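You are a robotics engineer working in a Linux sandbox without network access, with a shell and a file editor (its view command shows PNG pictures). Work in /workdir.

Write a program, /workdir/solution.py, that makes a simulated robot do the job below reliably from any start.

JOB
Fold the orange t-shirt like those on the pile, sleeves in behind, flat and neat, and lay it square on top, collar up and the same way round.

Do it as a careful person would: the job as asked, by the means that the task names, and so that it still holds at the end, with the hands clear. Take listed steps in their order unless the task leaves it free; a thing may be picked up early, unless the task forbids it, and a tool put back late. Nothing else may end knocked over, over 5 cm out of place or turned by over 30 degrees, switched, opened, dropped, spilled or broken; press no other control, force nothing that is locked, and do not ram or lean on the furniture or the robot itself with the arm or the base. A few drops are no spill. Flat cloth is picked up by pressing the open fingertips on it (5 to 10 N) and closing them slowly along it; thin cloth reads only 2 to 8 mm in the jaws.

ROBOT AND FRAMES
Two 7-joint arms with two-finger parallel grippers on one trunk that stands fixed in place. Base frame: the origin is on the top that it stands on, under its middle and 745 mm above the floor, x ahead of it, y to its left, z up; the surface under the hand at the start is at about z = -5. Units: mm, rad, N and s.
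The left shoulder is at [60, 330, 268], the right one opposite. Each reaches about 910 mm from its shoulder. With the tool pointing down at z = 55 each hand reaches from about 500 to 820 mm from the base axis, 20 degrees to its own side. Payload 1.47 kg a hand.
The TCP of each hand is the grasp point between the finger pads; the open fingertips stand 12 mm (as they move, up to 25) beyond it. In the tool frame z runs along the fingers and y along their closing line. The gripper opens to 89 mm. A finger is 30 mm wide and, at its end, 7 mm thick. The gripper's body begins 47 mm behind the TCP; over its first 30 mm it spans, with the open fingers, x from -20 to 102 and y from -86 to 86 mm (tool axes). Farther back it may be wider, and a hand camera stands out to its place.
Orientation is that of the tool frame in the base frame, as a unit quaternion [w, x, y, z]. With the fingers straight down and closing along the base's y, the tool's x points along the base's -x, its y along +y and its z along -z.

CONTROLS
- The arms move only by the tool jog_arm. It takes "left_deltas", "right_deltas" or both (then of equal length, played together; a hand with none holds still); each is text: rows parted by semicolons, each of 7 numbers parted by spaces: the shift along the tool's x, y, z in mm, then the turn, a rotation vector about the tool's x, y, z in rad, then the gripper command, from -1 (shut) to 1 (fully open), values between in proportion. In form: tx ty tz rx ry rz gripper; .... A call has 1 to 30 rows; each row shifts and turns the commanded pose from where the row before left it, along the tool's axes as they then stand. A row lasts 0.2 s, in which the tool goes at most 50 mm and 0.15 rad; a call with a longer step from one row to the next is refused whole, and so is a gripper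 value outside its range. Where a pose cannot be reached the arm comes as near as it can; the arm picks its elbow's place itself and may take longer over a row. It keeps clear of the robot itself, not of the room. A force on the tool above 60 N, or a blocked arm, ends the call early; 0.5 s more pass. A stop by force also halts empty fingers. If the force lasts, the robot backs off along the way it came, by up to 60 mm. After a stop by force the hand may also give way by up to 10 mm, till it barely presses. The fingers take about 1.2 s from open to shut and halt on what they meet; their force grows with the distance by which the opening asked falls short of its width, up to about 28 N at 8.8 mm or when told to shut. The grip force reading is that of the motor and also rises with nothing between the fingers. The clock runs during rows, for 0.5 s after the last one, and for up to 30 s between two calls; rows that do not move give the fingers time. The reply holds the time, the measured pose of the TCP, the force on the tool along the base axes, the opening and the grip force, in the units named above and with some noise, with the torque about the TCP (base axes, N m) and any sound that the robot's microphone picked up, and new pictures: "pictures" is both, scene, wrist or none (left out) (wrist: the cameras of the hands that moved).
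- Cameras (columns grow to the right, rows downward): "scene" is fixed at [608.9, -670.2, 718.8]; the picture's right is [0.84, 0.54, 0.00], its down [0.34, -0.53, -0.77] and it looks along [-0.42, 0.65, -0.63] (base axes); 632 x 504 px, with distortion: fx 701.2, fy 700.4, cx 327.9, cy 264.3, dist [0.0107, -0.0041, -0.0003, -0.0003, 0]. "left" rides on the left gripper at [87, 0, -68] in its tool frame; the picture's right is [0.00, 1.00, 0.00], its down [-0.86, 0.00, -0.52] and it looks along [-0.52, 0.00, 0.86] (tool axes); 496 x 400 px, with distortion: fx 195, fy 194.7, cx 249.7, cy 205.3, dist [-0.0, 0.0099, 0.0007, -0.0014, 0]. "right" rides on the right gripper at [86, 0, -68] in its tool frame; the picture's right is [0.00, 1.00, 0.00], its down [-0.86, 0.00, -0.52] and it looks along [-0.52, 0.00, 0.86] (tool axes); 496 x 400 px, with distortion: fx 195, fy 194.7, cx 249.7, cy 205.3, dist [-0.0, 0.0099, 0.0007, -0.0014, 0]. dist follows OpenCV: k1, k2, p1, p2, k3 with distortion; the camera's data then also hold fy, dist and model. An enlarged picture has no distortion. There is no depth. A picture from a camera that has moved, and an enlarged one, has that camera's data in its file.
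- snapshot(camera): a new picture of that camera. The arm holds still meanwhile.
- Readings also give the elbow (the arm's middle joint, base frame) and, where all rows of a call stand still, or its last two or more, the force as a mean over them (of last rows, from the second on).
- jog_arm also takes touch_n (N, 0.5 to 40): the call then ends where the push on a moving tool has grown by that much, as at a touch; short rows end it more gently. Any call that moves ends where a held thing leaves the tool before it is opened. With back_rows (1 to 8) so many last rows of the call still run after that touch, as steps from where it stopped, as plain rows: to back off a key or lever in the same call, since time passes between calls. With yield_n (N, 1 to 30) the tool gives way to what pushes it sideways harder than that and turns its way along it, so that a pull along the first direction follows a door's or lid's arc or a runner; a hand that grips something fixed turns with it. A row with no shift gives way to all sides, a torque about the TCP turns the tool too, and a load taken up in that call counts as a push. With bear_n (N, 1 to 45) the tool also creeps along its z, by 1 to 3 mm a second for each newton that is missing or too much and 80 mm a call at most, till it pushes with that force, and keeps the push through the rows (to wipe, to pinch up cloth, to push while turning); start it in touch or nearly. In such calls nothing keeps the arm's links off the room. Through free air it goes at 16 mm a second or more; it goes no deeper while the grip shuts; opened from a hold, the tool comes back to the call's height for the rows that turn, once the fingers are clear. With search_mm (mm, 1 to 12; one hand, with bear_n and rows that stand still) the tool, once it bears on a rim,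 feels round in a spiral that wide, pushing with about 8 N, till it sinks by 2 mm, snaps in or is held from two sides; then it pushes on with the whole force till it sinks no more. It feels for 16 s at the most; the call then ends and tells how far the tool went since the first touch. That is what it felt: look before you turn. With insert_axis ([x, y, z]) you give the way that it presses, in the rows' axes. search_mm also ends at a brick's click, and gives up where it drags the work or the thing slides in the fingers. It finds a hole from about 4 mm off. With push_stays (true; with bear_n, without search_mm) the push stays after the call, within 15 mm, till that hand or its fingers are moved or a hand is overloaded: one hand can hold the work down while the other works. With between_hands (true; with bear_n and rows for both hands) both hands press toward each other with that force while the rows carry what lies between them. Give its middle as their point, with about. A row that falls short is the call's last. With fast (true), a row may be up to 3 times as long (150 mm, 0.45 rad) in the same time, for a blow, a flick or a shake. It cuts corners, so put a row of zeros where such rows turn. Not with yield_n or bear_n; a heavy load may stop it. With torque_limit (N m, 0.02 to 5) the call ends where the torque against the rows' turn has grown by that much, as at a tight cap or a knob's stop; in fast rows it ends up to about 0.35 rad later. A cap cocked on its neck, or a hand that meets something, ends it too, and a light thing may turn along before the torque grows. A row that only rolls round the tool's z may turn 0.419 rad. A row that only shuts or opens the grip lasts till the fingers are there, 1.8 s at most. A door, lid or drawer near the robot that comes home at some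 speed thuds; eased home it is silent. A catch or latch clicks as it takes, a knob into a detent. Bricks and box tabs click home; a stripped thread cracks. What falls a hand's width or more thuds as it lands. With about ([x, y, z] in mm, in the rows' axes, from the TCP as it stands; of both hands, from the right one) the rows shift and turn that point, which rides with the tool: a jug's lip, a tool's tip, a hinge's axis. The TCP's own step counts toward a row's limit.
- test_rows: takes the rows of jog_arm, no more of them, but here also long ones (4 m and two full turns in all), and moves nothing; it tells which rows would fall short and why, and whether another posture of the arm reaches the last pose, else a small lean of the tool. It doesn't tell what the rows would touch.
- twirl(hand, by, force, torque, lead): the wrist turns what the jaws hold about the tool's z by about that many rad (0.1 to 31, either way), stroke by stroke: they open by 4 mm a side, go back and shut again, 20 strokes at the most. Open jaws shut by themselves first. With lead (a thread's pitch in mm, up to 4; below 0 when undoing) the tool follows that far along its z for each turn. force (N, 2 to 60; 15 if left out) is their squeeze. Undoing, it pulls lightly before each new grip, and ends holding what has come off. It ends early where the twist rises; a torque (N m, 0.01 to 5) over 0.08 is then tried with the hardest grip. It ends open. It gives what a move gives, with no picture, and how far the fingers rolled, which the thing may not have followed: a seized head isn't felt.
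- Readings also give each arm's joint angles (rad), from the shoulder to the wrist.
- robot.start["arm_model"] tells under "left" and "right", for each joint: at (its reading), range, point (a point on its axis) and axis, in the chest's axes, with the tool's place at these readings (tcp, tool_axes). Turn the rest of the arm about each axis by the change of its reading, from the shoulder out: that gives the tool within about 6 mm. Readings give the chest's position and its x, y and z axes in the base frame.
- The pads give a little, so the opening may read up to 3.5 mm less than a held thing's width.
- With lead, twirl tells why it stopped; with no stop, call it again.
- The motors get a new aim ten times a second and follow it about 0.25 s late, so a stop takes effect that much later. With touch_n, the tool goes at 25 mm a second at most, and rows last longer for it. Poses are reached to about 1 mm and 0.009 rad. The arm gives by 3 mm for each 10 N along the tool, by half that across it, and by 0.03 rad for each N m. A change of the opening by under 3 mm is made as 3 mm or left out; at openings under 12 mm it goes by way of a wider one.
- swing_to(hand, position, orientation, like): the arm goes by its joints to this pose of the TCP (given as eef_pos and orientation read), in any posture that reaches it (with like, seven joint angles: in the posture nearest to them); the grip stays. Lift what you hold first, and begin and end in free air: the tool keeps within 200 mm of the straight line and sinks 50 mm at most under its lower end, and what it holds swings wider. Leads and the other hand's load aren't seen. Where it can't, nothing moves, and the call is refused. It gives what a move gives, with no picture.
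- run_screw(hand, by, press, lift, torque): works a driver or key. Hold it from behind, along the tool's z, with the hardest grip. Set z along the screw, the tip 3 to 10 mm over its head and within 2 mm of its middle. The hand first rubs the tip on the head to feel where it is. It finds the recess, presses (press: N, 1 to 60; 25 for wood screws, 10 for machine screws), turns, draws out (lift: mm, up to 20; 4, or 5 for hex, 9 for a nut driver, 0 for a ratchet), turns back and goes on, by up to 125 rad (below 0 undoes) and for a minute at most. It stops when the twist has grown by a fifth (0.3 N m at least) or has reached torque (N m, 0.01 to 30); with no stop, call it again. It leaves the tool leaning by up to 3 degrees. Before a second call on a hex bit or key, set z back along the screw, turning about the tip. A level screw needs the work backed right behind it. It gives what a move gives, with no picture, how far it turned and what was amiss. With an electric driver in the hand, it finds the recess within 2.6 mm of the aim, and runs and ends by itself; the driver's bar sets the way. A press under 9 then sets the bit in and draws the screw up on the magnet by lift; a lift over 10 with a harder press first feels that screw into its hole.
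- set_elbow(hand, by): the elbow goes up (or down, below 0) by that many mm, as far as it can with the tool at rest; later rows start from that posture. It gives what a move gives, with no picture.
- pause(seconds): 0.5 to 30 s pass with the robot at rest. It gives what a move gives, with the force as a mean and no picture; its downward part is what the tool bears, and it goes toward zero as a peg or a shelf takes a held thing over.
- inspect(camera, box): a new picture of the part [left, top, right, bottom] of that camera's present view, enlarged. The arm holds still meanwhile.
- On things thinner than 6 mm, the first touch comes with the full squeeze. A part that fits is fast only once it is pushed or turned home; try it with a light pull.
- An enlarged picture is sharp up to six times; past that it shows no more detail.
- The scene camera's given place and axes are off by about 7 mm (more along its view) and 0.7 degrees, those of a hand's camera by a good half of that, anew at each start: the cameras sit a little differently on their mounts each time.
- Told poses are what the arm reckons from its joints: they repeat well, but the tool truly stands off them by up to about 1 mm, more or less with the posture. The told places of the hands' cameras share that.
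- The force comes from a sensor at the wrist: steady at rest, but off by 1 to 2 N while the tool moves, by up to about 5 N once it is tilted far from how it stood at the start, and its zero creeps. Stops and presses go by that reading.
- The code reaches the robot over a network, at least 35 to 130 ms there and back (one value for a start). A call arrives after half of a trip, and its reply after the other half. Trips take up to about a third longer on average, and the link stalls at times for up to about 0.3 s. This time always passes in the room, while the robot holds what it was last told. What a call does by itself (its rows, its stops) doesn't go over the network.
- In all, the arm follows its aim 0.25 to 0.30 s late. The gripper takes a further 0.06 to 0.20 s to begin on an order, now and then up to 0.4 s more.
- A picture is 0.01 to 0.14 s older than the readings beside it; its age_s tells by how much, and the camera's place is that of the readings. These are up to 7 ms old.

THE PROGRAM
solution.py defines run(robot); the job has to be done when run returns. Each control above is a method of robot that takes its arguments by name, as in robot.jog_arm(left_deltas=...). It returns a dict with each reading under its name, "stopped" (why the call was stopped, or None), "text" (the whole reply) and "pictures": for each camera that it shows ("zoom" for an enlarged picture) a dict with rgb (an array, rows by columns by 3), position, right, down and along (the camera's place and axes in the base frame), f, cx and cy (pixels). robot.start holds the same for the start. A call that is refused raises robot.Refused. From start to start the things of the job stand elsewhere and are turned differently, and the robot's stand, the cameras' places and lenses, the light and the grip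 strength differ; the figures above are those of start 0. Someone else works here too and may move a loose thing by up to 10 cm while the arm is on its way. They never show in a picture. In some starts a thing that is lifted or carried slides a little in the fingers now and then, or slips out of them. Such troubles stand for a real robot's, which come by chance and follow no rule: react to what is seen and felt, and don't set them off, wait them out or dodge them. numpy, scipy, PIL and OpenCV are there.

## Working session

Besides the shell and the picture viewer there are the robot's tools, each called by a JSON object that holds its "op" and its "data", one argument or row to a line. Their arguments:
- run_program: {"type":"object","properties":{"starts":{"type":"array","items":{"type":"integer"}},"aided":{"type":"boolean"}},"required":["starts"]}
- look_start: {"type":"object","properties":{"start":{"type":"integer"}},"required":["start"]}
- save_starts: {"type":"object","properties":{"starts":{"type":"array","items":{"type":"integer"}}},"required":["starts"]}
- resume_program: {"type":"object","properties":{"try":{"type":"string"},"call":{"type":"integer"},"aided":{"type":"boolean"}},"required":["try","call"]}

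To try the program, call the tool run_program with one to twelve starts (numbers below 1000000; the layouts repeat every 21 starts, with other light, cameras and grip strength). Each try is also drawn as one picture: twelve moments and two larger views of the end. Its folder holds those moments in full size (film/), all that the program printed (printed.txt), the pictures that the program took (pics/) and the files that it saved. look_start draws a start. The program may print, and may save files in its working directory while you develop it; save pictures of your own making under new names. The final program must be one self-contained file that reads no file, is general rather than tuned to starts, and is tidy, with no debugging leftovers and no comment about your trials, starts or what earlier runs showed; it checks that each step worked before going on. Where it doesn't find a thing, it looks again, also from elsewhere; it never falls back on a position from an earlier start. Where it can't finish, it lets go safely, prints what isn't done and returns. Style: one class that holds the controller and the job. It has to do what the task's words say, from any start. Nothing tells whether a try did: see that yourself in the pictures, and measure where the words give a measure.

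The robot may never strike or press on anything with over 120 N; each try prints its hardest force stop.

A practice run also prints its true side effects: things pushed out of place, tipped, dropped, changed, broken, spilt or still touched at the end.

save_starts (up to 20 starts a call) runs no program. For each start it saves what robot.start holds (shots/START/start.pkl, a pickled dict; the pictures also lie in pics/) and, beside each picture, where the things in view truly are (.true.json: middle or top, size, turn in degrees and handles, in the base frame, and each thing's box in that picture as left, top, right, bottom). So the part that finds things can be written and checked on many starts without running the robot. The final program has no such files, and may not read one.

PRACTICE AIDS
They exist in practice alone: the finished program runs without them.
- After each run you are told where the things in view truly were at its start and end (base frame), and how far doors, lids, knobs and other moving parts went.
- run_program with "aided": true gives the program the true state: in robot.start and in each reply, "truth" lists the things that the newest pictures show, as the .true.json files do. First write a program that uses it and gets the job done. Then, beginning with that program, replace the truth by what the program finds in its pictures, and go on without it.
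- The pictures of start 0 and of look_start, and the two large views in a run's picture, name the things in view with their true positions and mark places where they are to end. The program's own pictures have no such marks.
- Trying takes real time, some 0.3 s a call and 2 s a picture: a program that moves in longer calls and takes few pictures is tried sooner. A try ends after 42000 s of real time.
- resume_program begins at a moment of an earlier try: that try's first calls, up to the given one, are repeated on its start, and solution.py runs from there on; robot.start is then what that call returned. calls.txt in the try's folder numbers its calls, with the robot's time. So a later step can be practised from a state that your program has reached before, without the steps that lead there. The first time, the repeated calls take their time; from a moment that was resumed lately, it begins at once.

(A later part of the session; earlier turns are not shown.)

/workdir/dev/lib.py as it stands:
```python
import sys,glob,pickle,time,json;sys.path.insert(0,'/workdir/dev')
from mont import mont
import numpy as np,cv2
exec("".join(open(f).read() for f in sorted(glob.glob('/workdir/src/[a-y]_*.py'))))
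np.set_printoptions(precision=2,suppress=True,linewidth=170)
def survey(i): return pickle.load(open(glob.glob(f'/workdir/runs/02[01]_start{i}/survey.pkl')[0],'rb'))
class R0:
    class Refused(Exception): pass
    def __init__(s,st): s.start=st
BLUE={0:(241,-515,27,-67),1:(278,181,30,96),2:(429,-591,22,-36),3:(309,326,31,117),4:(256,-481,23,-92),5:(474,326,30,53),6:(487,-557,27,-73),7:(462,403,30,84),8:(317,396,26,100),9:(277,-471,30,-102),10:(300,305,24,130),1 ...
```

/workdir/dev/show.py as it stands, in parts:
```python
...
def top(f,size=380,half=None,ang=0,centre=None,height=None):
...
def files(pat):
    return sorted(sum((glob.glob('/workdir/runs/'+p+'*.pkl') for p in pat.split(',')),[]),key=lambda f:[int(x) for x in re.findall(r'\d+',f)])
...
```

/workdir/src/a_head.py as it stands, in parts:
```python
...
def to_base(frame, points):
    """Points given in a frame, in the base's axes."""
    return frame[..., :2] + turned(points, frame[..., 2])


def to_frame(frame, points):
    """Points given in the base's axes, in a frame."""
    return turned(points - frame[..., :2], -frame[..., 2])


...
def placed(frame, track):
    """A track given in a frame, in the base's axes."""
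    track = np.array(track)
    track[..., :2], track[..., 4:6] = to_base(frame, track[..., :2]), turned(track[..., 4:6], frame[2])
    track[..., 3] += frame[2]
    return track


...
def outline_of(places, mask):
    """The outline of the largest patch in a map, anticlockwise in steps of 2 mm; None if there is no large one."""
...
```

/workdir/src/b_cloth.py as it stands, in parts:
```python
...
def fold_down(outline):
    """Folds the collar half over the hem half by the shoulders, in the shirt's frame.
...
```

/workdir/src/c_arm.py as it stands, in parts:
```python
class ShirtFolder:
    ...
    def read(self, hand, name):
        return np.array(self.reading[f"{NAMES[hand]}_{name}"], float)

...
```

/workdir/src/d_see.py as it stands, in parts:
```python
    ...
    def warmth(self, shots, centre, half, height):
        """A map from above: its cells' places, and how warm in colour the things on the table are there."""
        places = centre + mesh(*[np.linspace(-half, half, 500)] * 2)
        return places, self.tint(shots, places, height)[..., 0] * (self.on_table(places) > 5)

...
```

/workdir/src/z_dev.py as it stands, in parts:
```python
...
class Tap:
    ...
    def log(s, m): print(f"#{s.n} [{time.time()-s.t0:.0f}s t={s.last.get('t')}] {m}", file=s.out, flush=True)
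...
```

```bash
cd /workdir && grep -h PACKET runs/079*/log.txt runs/080*/log.txt /dev/null -H | sed 's/runs.//; s/.log.txt:#[0-9]* .[0-9]*s//' | cut -c1-150 | grep -v 63018
```

```text
079_start20 t=None] PACKET [-12. 515.] 1.68 over [-11.   2.] jut 4 lack 17 edges [-25. 539.   0. 496.]
079_start20 t=None] PACKET [-39. 459.] 1.35 over [ 2. -1.] jut 3 lack 7 edges [-45. 488. -40. 428.]
079_start20 t=None] PACKET [-2.  0.] -0.05 over [12. 10.] jut 8 lack 3 edges [ 3.  4. -7. -8.]
079_start42001 t=None] PACKET [ -2. 495.] 1.61 over [ 2. -5.] jut 6 lack 9 edges [-23. 519.  18. 476.]
079_start42001 t=None] PACKET [-47. 377.] 1.27 over [ 0. -4.] jut 5 lack 8 edges [-51. 408. -46. 344.]
079_start42001 t=None] PACKET [-3. -3.] -0.04 over [5. 2.] jut 6 lack 4 edges [ 2. -2. -5. -5.]
079_start42002 t=None] PACKET [188. 210.] -2.33 over [5. 6.] jut 6 lack 5 edges [214. 253. 167. 168.]
079_start42002 t=None] PACKET [ 3. -1.] -0.16 over [ 2. 13.] jut 5 lack 4 edges [ 10.  17.  -4. -12.]
079_start42002 t=None] PACKET [ 4. -1.] -0.16 over [ 5. 14.] jut 5 lack 2 edges [ 12.  17.  -6. -13.]
079_start42002 t=None] PACKET [-1. -1.] -0.11 over [-0. 19.] jut 5 lack 5 edges [  3.  13.  -5. -12.]
079_start42003 t=None] PACKET [228. 487.] 1.19 over [10. -0.] jut 8 lack 7 edges [229. 525. 214. 450.]
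079_start42003 t=None] PACKET [4. 2.] -0.06 over [10.  9.] jut 9 lack 10 edges [ 9.  8. -0. -7.]
079_start42004 t=None] PACKET [218. 530.] 1.12 over [ 3. -3.] jut 10 lack 14 edges [216. 565. 204. 490.]
079_start42004 t=None] PACKET [-0. -5.] -0.02 over [13.  5.] jut 8 lack 14 edges [  6.  -5.  -6. -11.]
079_start42008 t=None] PACKET [-80. 266.] -2.13 over [ 9. -4.] jut 6 lack 9 edges [-65. 306. -90. 229.]
079_start42008 t=None] PACKET [-6. -1.] 0.05 over [ 5. -0.] jut 6 lack 8 edges [-1.  0. -9. -3.]
079_start42009 t=None] PACKET [ 89. 571.] 0.87 over [1. 9.] jut 4 lack 7 edges [ 95. 612.  64. 527.]
079_start42009 t=None] PACKET [-2.  1.] -0.03 over [ 7. 10.] jut 7 lack 3 edges [ 4.  4. -6. -6.]
079_start42010 t=None] PACKET [359. 480.] 1.06 over [9. 2.] jut 5 lack 15 edges [370. 512. 338. 431.]
079_start42010 t=None] PACKET [241. 268.] 1.09 over [9. 0.] jut 4 lack 13 edges [249. 301. 222. 223.]
079_start42010 t=None] PACKET [-6. -3.] -0.05 over [13.  7.] jut 7 lack 5 edges [ -1.   4. -11. -12.]
079_start42011 t=None] PACKET [ -7. 285.] -2.08 over [3. 0.] jut 4 lack 11 edges [  7. 332.  -9. 254.]
079_start42011 t=None] PACKET [-1.  0.] -0.08 over [-1.  0.] jut 5 lack 8 edges [ 0.  7. -4. -0.]
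079_start42014 t=None] PACKET [-10. 223.] -1.51 over [5. 7.] jut 7 lack 13 edges [-31. 245.   2. 195.]
079_start42014 t=None] PACKET [-3. -1.] 0.03 over [7. 9.] jut 10 lack 18 edges [ 4.  2. -3. -8.]
079_start42016 t=None] PACKET [ 68. 850.] 1.31 over [-2.  1.] jut 4 lack 11 edges [ 63. 869.  64. 822.]
079_start42016 t=None] PACKET [-4. -3.] 0.01 over [-6.  2.] jut 6 lack 12 edges [-7. -1. -0. -4.]
080_start63000 t=None] PACKET [271. 235.] -1.34 over [6. 0.] jut 7 lack 10 edges [259. 266. 269. 201.]
080_start63000 t=None] PACKET [-3. -1.] -0.03 over [10.  7.] jut 9 lack 8 edges [ 3.  2. -4. -8.]
080_start63002 t=None] PACKET [135. 211.] -2.11 over [-3.  6.] jut 3 lack 10 edges [149. 253. 121. 180.]
080_start63002 t=None] PACKET [-0.  6.] -0.04 over [7. 5.] jut 8 lack 8 edges [ 3. 11. -2.  2.]
080_start63005 t=None] PACKET [ 60. 274.] -1.32 over [ 1. 10.] jut 6 lack 8 edges [ 52. 306.  52. 245.]
080_start63005 t=None] PACKET [1. 3.] 0.00 over [ 9. 11.] jut 7 lack 2 edges [ 6.  8. -2. -4.]
080_start63006 t=None] PACKET [166. 274.] -0.94 over [ 6. -5.] jut 10 lack 10 edges [173. 313. 143. 238.]
080_start63006 t=None] PACKET [-1.  3.] 0.01 over [12. -3.] jut 10 lack 10 edges [ 8.  2. -4.  5.]
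080_start63011 t=None] PACKET [-43. 300.] -2.14 over [16.  0.] jut 11 lack 8 edges [-26. 345. -61. 263.]
080_start63011 t=None] PACKET [-5. -1.] -0.02 over [6. 2.] jut 6 lack 3 edges [-0.  1. -7. -3.]
080_start63012 t=None] PACKET [-84. 497.] 1.71 over [6. 4.] jut 6 lack 11 edges [-94. 527. -67. 470.]
080_start63012 t=None] PACKET [-118.  249.] 1.38 over [3. 6.] jut 6 lack 9 edges [-127.  280. -113.  218.]
080_start63012 t=None] PACKET [-2.  2.] 0.03 over [ 0. 10.] jut 8 lack 5 edges [-1.  8. -0. -1.]
080_start63014 t=None] PACKET [ -1. 247.] -1.80 over [-7.  4.] jut 2 lack 11 edges [ -2. 280.   6. 225.]
080_start63014 t=None] PACKET [1. 7.] 0.00 over [ 3. 11.] jut 6 lack 13 edges [ 3. 13.  0.  2.]
080_start63015 t=None] PACKET [ 52. 272.] -2.16 over [4. 5.] jut 10 lack 7 edges [ 71. 314.  34. 239.]
080_start63015 t=None] PACKET [-1.  0.] -0.01 over [10.  7.] jut 7 lack 2 edges [ 5.  3. -4. -4.]
080_start63016 t=None] PACKET [ 94. 664.] 1.40 over [-6. 11.] jut 5 lack 10 edges [ 86. 685.  92. 645.]
080_start63016 t=None] PACKET [5. 6.] 0.02 over [13. 16.] jut 7 lack 11 edges [14. 14.  0. -1.]
080_start63017 t=None] PACKET [-47. 523.] 1.67 over [9. 7.] jut 6 lack 14 edges [-56. 556. -30. 494.]
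080_start63017 t=None] PACKET [-3. -7.] 0.02 over [12. 10.] jut 4 lack 3 edges [  4.  -1.  -9. -15.]
080_start63019 t=None] PACKET [349. 434.] 1.22 over [14. 12.] jut 5 lack 19 edges [356. 452. 336. 391.]
080_start63019 t=None] PACKET [235. 291.] 0.92 over [17. 12.] jut 5 lack 18 edges [253. 311. 207. 238.]
080_start63019 t=None] PACKET [-4. -1.] -0.00 over [17. 20.] jut 8 lack 8 edges [  6.   9. -11. -11.]
```

```bash
cd /workdir && cat dev/seq2.py; python3 dev/seq2.py '080_start63018/0[5-8],080_start63018/1[01],080_start63019/,080_start63016/' 6 330
```

```text
"""one row per run: looks from after the first trouble that matches"""
import sys;sys.path.insert(0,'/workdir/dev')
from show import *
cols,size=int(sys.argv[2]),int(sys.argv[3]);key=sys.argv[4] if len(sys.argv)>4 else '';ims=[];Ls=[]
for pat in sys.argv[1].split(','):
    F=[f for f in files(pat) if 'pile' not in f and 'packet' not in f];full=open(F[0].rsplit('/',1)[0]+'/log.txt').read();full=full[full.index(key):]
    F=[f for f in F if 'LOOK '+f.rsplit('/',1)[1][:-4] in full][:cols]
    for f in F:
        im,px,d,s=top(f,size,320)
        for t in d['truth'] or []:
            if t['name'].startswith('orange'):
                for p,c in zip(px(np.array(t['own_corners']+[t['neck']])[:,:2]),[(255,0,0)]*2+[(0,200,0)]*2+[(255,255,255)]): cv2.circle(im,tuple(map(int,p)),3,c,-1)
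        log=full.split('LOOK '+f.rsplit('/',1)[1][:-4])[1].split('LOOK')[0]
        for h,x,y in re.findall(r'(\d):\[(-?[\d.]+), (-?[\d.]+)\]',log): cv2.circle(im,tuple(map(int,px([[float(x),float(y)]])[0])),7,(0,0,255),1)
        if 'TROUBLE' in log: cv2.putText(im,log.split('TROUBLE')[1].split('\n')[0].split(':')[-1][:26],(0,size-12),0,.38,(0,255,255),1)
        ims.append(im);Ls.append(label(f)[-15:] if len(ims)%cols!=1 else label(f))
    for _ in range(cols-len(F)): ims.append(np.zeros_like(im));Ls.append('')
mont(ims,'/workdir/dev/m.png',cols,labels=Ls)Traceback (most recent call last):
  File "/workdir/dev/seq2.py", line 6, in <module>
    F=[f for f in files(pat) if 'pile' not in f and 'packet' not in f];full=open(F[0].rsplit('/',1)[0]+'/log.txt').read();full=full[full.index(key):]
                                                                                 ~^^^
IndexError: list index out of range
```

View /workdir/dev/m.png

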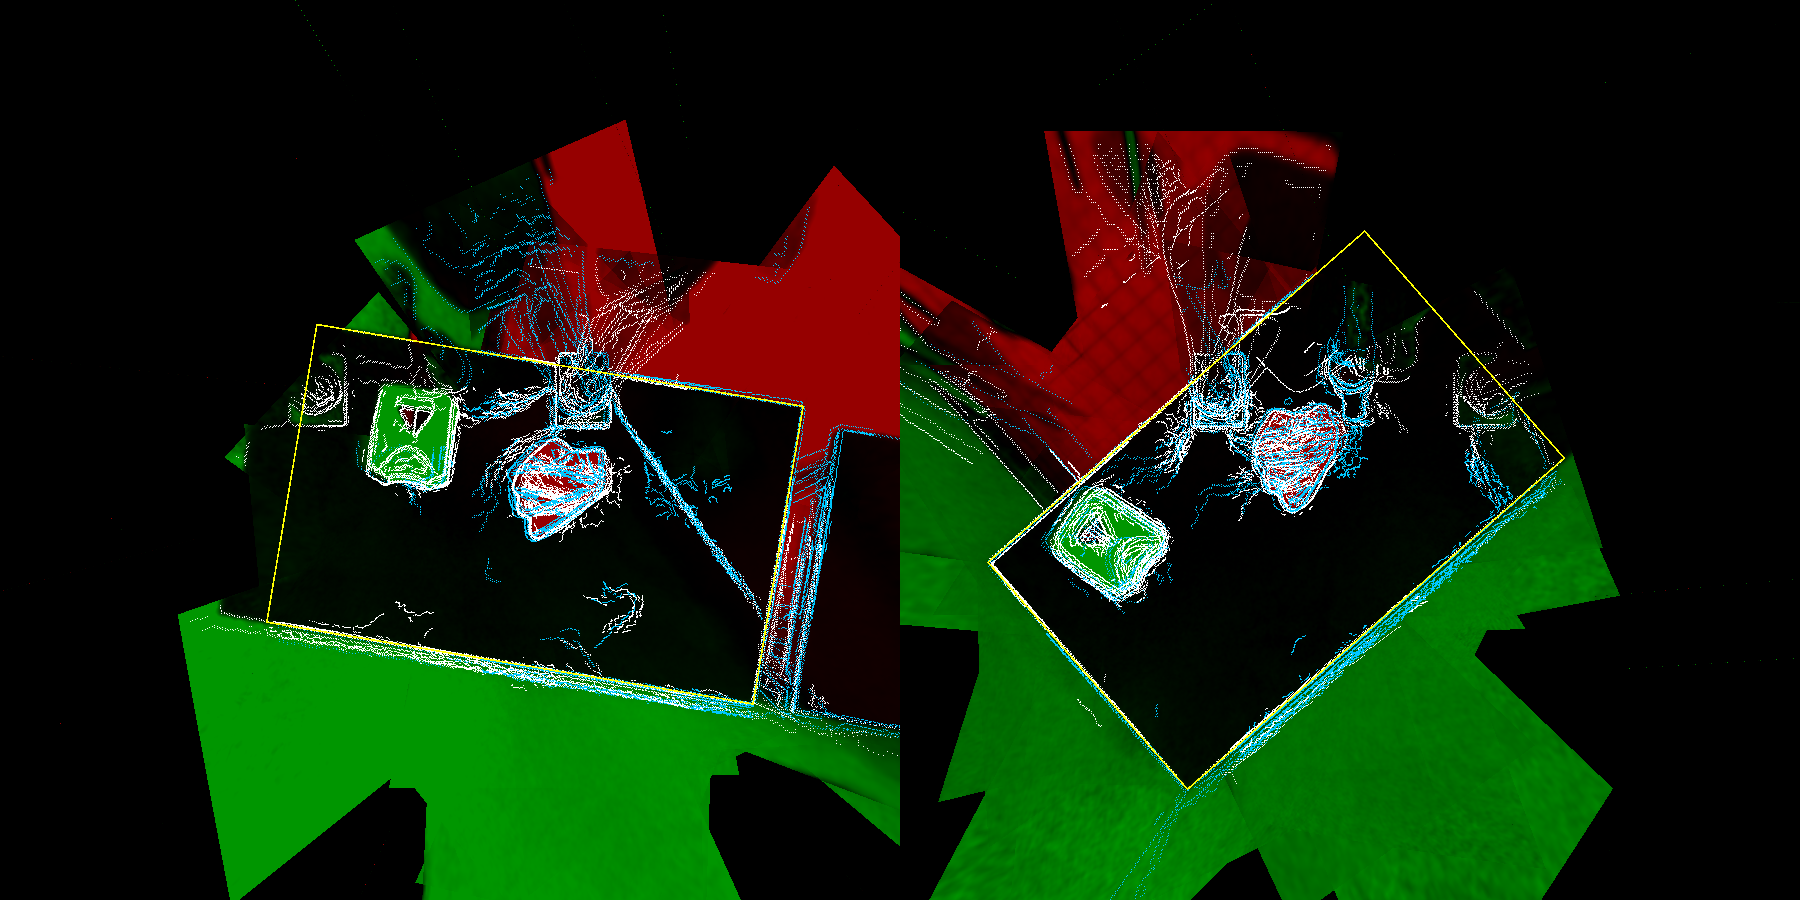

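```bash
cd /workdir && ls runs/080_start63016/*.pkl; python3 dev/show.py '080_start63018/0[5-8],080_start63018/1[01],080_start63019/0[6-9],080_start63019/1[15]' 6 330 280
```

```text
runs/080_start63016/01_see_pile.pkl
runs/080_start63016/02_see_pile.pkl
runs/080_start63016/03_spread.pkl
runs/080_start63016/04_trail_out.pkl
runs/080_start63016/05_free_hem.pkl
runs/080_start63016/06_turn_over.pkl
runs/080_start63016/07_fold.pkl
runs/080_start63016/08_fold.pkl
runs/080_start63016/09_fold.pkl
runs/080_start63016/10_see_pile.pkl
runs/080_start63016/11_see_packet.pkl
runs/080_start63016/12_see_packet.pkl
runs/080_start63016/13_slide_pile.pkl
```

View /workdir/dev/m.png

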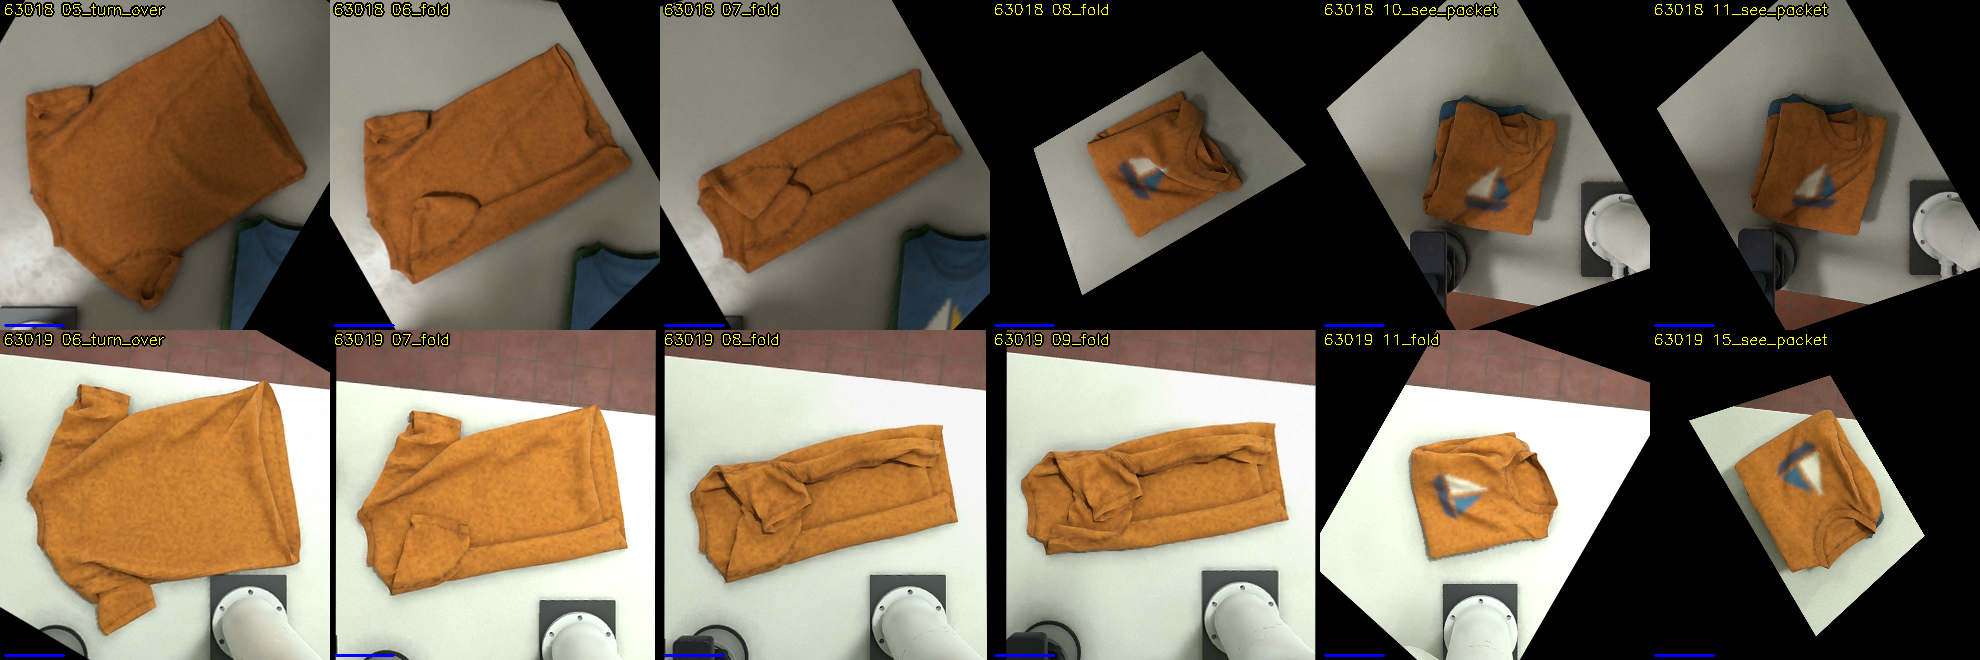

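```bash
cd /workdir && awk '/^#7[5-9] |^#8[0-6] /' runs/080_start63018/log.txt | cut -c1-230; awk '/^#2[6-9] |^#3[0-2] /' runs/080_start63014/log.txt | cut -c1-250; cat > /tmp/v.py <<'E'
import sys;sys.path.insert(0,'/workdir/dev')
from show import *
fr=np.array([490.65,-68.23,2.06]);ims=[]
for f in files('080_start63018/0[78]'):
    im,px,d,s=top(f,800,280,fr[2],to_base(fr,np.array([200,0])))
    if not ims:
        pl,w=s.warmth([(d['hand'],d['pic'])],to_base(fr,np.array([200,0])),300,8);o=outline_of(pl,w>.45);job=placed(fr,fold_down(to_frame(fr,o)))
    for k in (0,1):
        cv2.polylines(im,[px(job[:,k,:2])],False,(255,0,0),1)
    cv2.polylines(im,[px(o)],True,(0,255,0),1);ims.append(im)
cv2.imwrite('/workdir/dev/m.png',np.hstack(ims))
E
python3 /tmp/v.py
```

```text
#75 [2280s t=None] LOOK 07_fold z=-10.0 None
#75 [2280s t=None] LIES 2 True miss=5 sur=9 up=False [490.65 -68.23   2.06]
#75 [2281s t=None] HOLD room=15 cost=14 1:[234.0, 258.0] yaw=0.5 tilt=0.18,0.43 j3=-0.1 0:[365.0, 329.0] yaw=0.7 tilt=0.20,0.46 j3=0.0
#76 [2282s t=280.0]   move<settle<approach<reach_for<reach_for  363 188 484 o=45.1 F=-0 0 -0 q=0.4 -0.5 0.0 1.8 0.1 1.7 -0.7 | 138 -129 576 o=23.4 F=-0 -0 -0 q=1.2 -0.5 -0.0 1.4 -0.0 2.2 -1.5
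#77 [2286s t=284.2]   swing<swing<swing_in_turn<approach<reach  363 188 484 o=45.1 F=-0 0 -0 q=0.4 -0.5 0.0 1.8 0.1 1.7 -0.7 | 230 256 115 o=23.4 F=0 -0 0 q=1.4 0.5 -0.1 1.7 -0.1 0.8 0.9
#78 [2288s t=286.4]   swing<swing<swing_in_turn<approach<reach  369 332 114 o=45.1 F=-0 -0 -0 q=-0.0 -0.2 -0.0 2.6 0.1 0.9 0.6 | 230 256 115 o=23.4 F=0 -1 0 q=1.4 0.5 -0.1 1.7 -0.1 0.8 0.9
#79 [2289s t=287.9]   move<settle<approach<reach_for<reach_for  370 331 114 o=45.1 F=-0 0 -0 q=-0.0 -0.2 -0.0 2.6 0.1 1.0 0.6 | 230 256 115 o=44.4 F=0 -0 0 q=1.4 0.5 -0.1 1.7 -0.1 0.8 0.9
#80 [2303s t=289.4]   move<take_hold<fold_once  370 331 19 o=45.5 F=-0 -0 4 q=-0.0 0.1 -0.0 2.7 0.1 0.6 0.5 | 231 256 20 o=44.8 F=-0 -1 3 q=1.4 0.7 -0.1 1.8 -0.1 0.6 1.0
#81 [2397s t=292.7]   move<take_hold<fold_once  383 312 20 o=1.8 F=-1 1 11 q=0.0 0.1 0.0 2.6 0.1 0.6 0.6 | 239 237 20 o=3.8 F=-2 0 9 q=1.4 0.6 -0.1 1.9 -0.1 0.5 0.9
#82 [2532s t=298.4]   move<fold_once  565 -44 132 o=23.4 F=-0 0 -1 q=0.5 0.9 0.2 1.0 -0.1 1.5 1.4 | 427 -127 132 o=23.4 F=0 -1 -0 q=0.3 -0.1 0.0 2.5 0.6 0.7 -0.6
#83 [2535s t=301.4]   swing<swing<swing_in_turn<approach<look  274 313 575 o=23.4 F=-0 0 -0 q=0.1 -0.5 -0.0 1.4 -0.0 2.2 1.3 | 427 -127 132 o=23.4 F=0 -0 0 q=0.3 -0.1 0.0 2.5 0.6 0.7 -0.6
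#84 [2537s t=303.6]   swing<swing<swing_in_turn<approach<look  274 313 575 o=23.4 F=-0 0 -0 q=0.1 -0.5 -0.0 1.4 -0.0 2.2 1.3 | 373 -32 485 o=23.4 F=0 -0 0 q=0.5 -0.0 0.3 1.3 0.0 1.9 0.2
#84 [2537s t=303.6] POSTURE off by 0.28 wanted [ 0.8 -0.   0.   1.3 -0.   1.9  0.2]
#85 [2538s t=305.4]   move<settle<approach<look<look  274 313 575 o=23.4 F=-0 -0 -0 q=0.1 -0.5 -0.0 1.4 -0.0 2.2 1.3 | 373 -32 485 o=88.5 F=-0 -0 0 q=0.5 -0.0 0.3 1.3 0.0 1.9 0.2
#86 [2539s t=None] LOOK 08_fold z=-10.0 None
#86 [2539s t=None] LIES 3 True miss=30 sur=6 up=True [495.76 -84.66   2.06]
#86 [2539s t=None] PACKET [263. 121.] -0.93 over [-15.  15.] jut 7 lack 17 edges [273. 160. 241.  72.]
#26 [366s t=113.0]   swing<swing<swing_in_turn<approach<look  84 110 487 o=88.7 F=0 0 0 q=1.4 -0.7 0.0 1.8 0.0 2.0 0.9 | 274 -313 577 o=59.9 F=0 0 0 q=0.1 -0.5 -0.0 1.4 -0.0 2.2 -0.2
#27 [366s t=None] LOOK 03_spread z=-8.0 None
#27 [442s t=None] SITE staging_site cost=53 [478.13 165.94   2.89] 75s
#27 [486s t=None] SITE trail_out cost=19 [403.97 240.44   4.48] 44s
#27 [487s t=None] HOLD room=21 cost=1 1:[61.0, 147.0] yaw=2.7 tilt=0.00,0.00 j3=0.0
#28 [506s t=140.6]   move<settle<approach<reach_for<reach_for  85 110 487 o=88.7 F=0 0 0 q=1.4 -0.7 0.0 1.8 0.0 2.0 0.9 | 274 -313 577 o=28.1 F=-0 0 0 q=0.1 -0.5 -0.0 1.4 -0.0 2.2 -0.2
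#28 [511s t=140.6] TROUBLE free_hem: there is no free way for the arms
#29 [513s t=143.9]   move<try_move<let_go  85 110 487 o=88.7 F=0 0 0 q=1.4 -0.7 0.0 1.8 0.0 2.0 0.9 | 274 -313 577 o=40.0 F=-0 0 0 q=0.1 -0.5 -0.0 1.4 -0.0 2.2 -0.2
#30 [514s t=144.6]   move<try_move<let_go  85 110 487 o=88.7 F=0 0 0 q=1.4 -0.7 0.0 1.8 0.0 2.0 0.9 | 274 -313 577 o=40.0 F=-0 0 0 q=0.1 -0.5 -0.0 1.4 -0.0 2.2 -0.2
#31 [518s t=146.0]   swing<swing<swing_in_turn<approach<look  88 110 487 o=88.7 F=0 0 0 q=1.4 -0.7 0.0 1.8 0.0 2.0 0.9 | 274 -313 577 o=40.0 F=-0 -0 0 q=0.1 -0.5 -0.0 1.4 -0.0 2.2 -0.2
#32 [519s t=None] LOOK 04_spread z=-8.0 None
#32 [579s t=None] SITE staging_site cost=63 [304.56 -34.47   1.95] 60s
#32 [599s t=None] SITE trail_out cost=33 [540.83 273.18   3.66] 19s
#32 [599s t=None] HOLD room=19 cost=4 1:[60.0, 146.0] yaw=-0.6 tilt=0.17,0.17 j3=-0.0
```

View /workdir/dev/m.png

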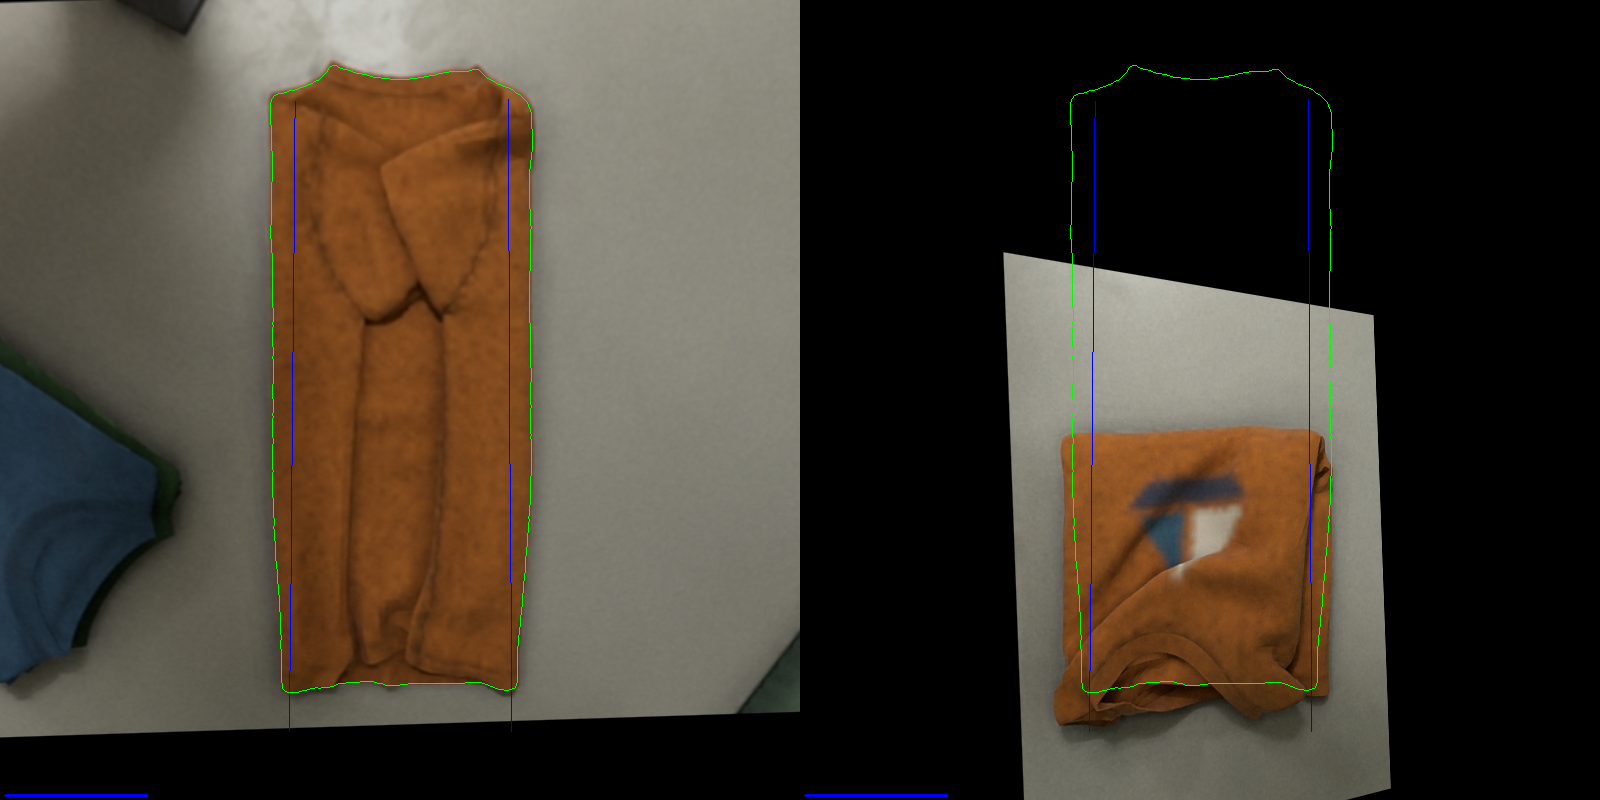

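```bash
cd /workdir && cat > /tmp/p.py <<'E'
import glob,re,collections
rows=[];H=collections.defaultdict(list)
for f in sorted(glob.glob('runs/0[67][0-9]*/log.txt')+glob.glob('runs/08*/log.txt')):
    L=open(f).read().split('\n');last=None
    for i,l in enumerate(L):
        if 'move<take_hold' in l and i+1<len(L) and 'take_hold' not in L[i+1] and 'TIGHT' not in L[i+1]:
            o=[float(x) for x in re.findall(r'o=([\d.-]+)',l)];last=o;who=l.split('take_hold<')[1].split()[0][:12]
            nxt=' '.join(L[i+1:i+5]);nxt=nxt.split('LOOK')[0]
            H[who].append((min(o),'left the tool' in nxt,f[5:-8]))
        if 'LIES 3 True' in l and 'PACKET' in L[i+1]:
            rows.append((min(last),max(last),f[5:-8],re.search(r'miss=\d+ sur=-?\d+',l)[0],re.search(r'over.*lack \S+',L[i+1])[0]))
for r in sorted(rows)[:22]: print(*r)
print(len(rows))
for k,v in H.items():
    v=[x for x in v if x[0]<18];print(k,len(v),[(x[0],x[2]) for x in sorted(v) if x[1]]);print('  ',[x[0] for x in sorted(v)][:40])
E
python3 /tmp/p.py
```

```text
Traceback (most recent call last):
  File "/tmp/p.py", line 11, in <module>
    rows.append((min(last),max(last),f[5:-8],re.search(r'miss=\d+ sur=-?\d+',l)[0],re.search(r'over.*lack \S+',L[i+1])[0]))
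                                                                                   ~~~~~~~~~~~~~~~~~~~~~~~~~~~~~~~~~~~^^^
TypeError: 'NoneType' object is not subscriptable
```

```bash
cd /workdir && sed -i "s/re.search(r'over.\*lack \\\\S+',L\[i+1\])\[0\]/L[i+1].split('PACKET')[1][:70]/" /tmp/p.py && python3 /tmp/p.py
```

```text
1.8 3.8 080_start63018 miss=30 sur=6  [263. 121.] -0.93 over [-15.  15.] jut 7 lack 17 edges [273. 160. 241
1.9 4.0 079_start42014 miss=21 sur=9  [-10. 223.] -1.51 over [5. 7.] jut 7 lack 13 edges [-31. 245.   2. 19
2.0 4.4 078_start21018 miss=27 sur=-0  [ 32. 296.] 3.14 over [-12.   3.] jut 2 lack 17 edges [ 24. 298.  36.
2.4 5.2 069_start229 miss=20 sur=14  [336. 134.] -0.90 size [225. 183.] of [220. 184.]
2.4 5.2 080_start63019 miss=31 sur=14  [349. 434.] 1.22 over [14. 12.] jut 5 lack 19 edges [356. 452. 336. 3
2.6 3.5 069_start225 miss=10 sur=8  [338. -22.] -1.71 size [218. 185.] of [221. 184.]
2.7 3.5 080_start63002 miss=21 sur=1  [135. 211.] -2.11 over [-3.  6.] jut 3 lack 10 edges [149. 253. 121. 
2.7 4.5 078_start21006 miss=29 sur=4  [162. 283.] -0.87 over [4. 2.] jut 7 lack 13 edges [164. 328. 140. 23
2.8 4.9 078_start21005 miss=20 sur=2  [ 28. 262.] -1.27 over [-2.  6.] jut 4 lack 8 edges [ 23. 295.  21. 2
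2.9 4.8 078_start21007 miss=20 sur=4  [ 41. 340.] -1.85 over [0. 6.] jut 3 lack 12 edges [ 43. 366.  39. 31
3.0 4.2 078_start21019 miss=21 sur=4  [320. 424.] 1.18 over [1. 9.] jut 6 lack 13 edges [326. 453. 306. 385
3.1 3.6 077_start233 miss=21 sur=11  [ 90. 212.] -2.07 over [ 8. -4.] jut 9 lack 14 edges [103. 254.  83. 
3.1 4.0 069_start212 miss=20 sur=4  [142. 186.] -2.27 size [216. 186.] of [221. 186.]
3.1 4.5 069_start228 miss=20 sur=10  [288.  91.] -0.85 size [218. 198.] of [223. 185.]
3.1 4.7 080_start63005 miss=18 sur=4  [ 60. 274.] -1.32 over [ 1. 10.] jut 6 lack 8 edges [ 52. 306.  52. 2
3.1 5.1 069_start215 miss=15 sur=12  [ 12. 205.] -1.32 size [226. 204.] of [224. 187.]
3.2 4.0 077_start245 miss=23 sur=7  [ -1. 238.] -1.74 over [4. 9.] jut 7 lack 11 edges [ -5. 265.   8. 20
3.2 4.0 079_start42009 miss=23 sur=4  [ 89. 571.] 0.87 over [1. 9.] jut 4 lack 7 edges [ 95. 612.  64. 527.
3.5 4.1 080_start63000 miss=21 sur=7  [271. 235.] -1.34 over [6. 0.] jut 7 lack 10 edges [259. 266. 269. 20
3.5 4.5 079_start20 miss=28 sur=-1  [-12. 515.] 1.68 over [-11.   2.] jut 4 lack 17 edges [-25. 539.   0.
3.5 5.2 080_start63018 miss=15 sur=6  [268. 124.] -0.81 over [ 1. 16.] jut 5 lack 9 edges [283. 175. 240.  
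3.6 3.6 077_start234 miss=23 sur=-1  [202. 450.] 1.18 over [-2. -2.] jut 4 lack 10 edges [197. 474. 193. 4
58
fold_once<fo 1 []
   [3.3]
trail_out<fr 108 [(2.7, '078_start21013')]
   [0.0, 0.0, 0.0, 0.0, 0.0, 0.0, 0.0, 0.0, 0.0, 0.0, 0.0, 0.0, 0.0, 0.0, 0.0, 1.5, 1.8, 2.0, 2.7, 2.7, 2.8, 2.9, 3.1, 3.2, 3.5, 3.5, 3.5, 3.5, 3.6, 3.6, 3.6, 3.6, 3.6, 3.6, 3.6, 3.6, 3.6, 3.7, 3.9, 3.9]
free_hem 89 [(0.0, '063_start186'), (1.6, '077_start236'), (1.6, '077_start243')]
   [0.0, 1.5, 1.5, 1.5, 1.6, 1.6, 1.6, 2.0, 2.0, 2.0, 2.1, 2.1, 2.1, 2.3, 2.3, 2.5, 2.5, 2.5, 2.8, 2.8, 2.8, 2.9, 3.1, 3.1, 3.2, 3.2, 3.2, 3.5, 3.5, 3.5, 3.6, 3.6, 3.6, 3.6, 3.6, 3.6, 3.6, 3.6, 3.7, 3.7]
turn_over 70 [(2.9, '068_start201'), (3.2, '068_start201')]
   [1.6, 1.9, 1.9, 1.9, 1.9, 1.9, 2.0, 2.0, 2.0, 2.0, 2.0, 2.0, 2.0, 2.0, 2.0, 2.0, 2.1, 2.1, 2.1, 2.2, 2.3, 2.3, 2.3, 2.3, 2.3, 2.3, 2.3, 2.3, 2.3, 2.4, 2.4, 2.4, 2.4, 2.4, 2.4, 2.4, 2.4, 2.5, 2.5, 2.5]
fold_once 253 [(2.9, '063_start183')]
   [1.5, 1.6, 1.6, 1.6, 1.6, 1.7, 1.7, 1.8, 1.9, 1.9, 1.9, 1.9, 1.9, 1.9, 1.9, 1.9, 1.9, 1.9, 1.9, 1.9, 2.0, 2.0, 2.0, 2.0, 2.0, 2.0, 2.0, 2.0, 2.0, 2.0, 2.0, 2.0, 2.0, 2.0, 2.0, 2.0, 2.0, 2.0, 2.0, 2.0]
hang<free_he 95 [(2.5, '079_start42003'), (4.0, '078_start21007')]
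   [1.9, 1.9, 2.0, 2.0, 2.1, 2.2, 2.3, 2.3, 2.4, 2.4, 2.5, 2.5, 2.5, 2.7, 2.7, 2.8, 2.9, 2.9, 2.9, 2.9, 2.9, 2.9, 3.0, 3.1, 3.2, 3.2, 3.2, 3.2, 3.2, 3.2, 3.2, 3.4, 3.4, 3.4, 3.4, 3.5, 3.5, 3.5, 3.5, 3.5]
hang<turn_ov 56 [(4.9, '078_start21012')]
   [1.5, 1.6, 1.6, 1.7, 1.9, 2.0, 2.0, 2.0, 2.0, 2.0, 2.0, 2.0, 2.0, 2.0, 2.1, 2.1, 2.1, 2.1, 2.1, 2.3, 2.3, 2.4, 2.4, 2.4, 2.4, 2.4, 2.4, 2.4, 2.5, 2.5, 2.5, 2.7, 2.7, 2.7, 2.7, 2.8, 2.8, 2.9, 2.9, 2.9]
```

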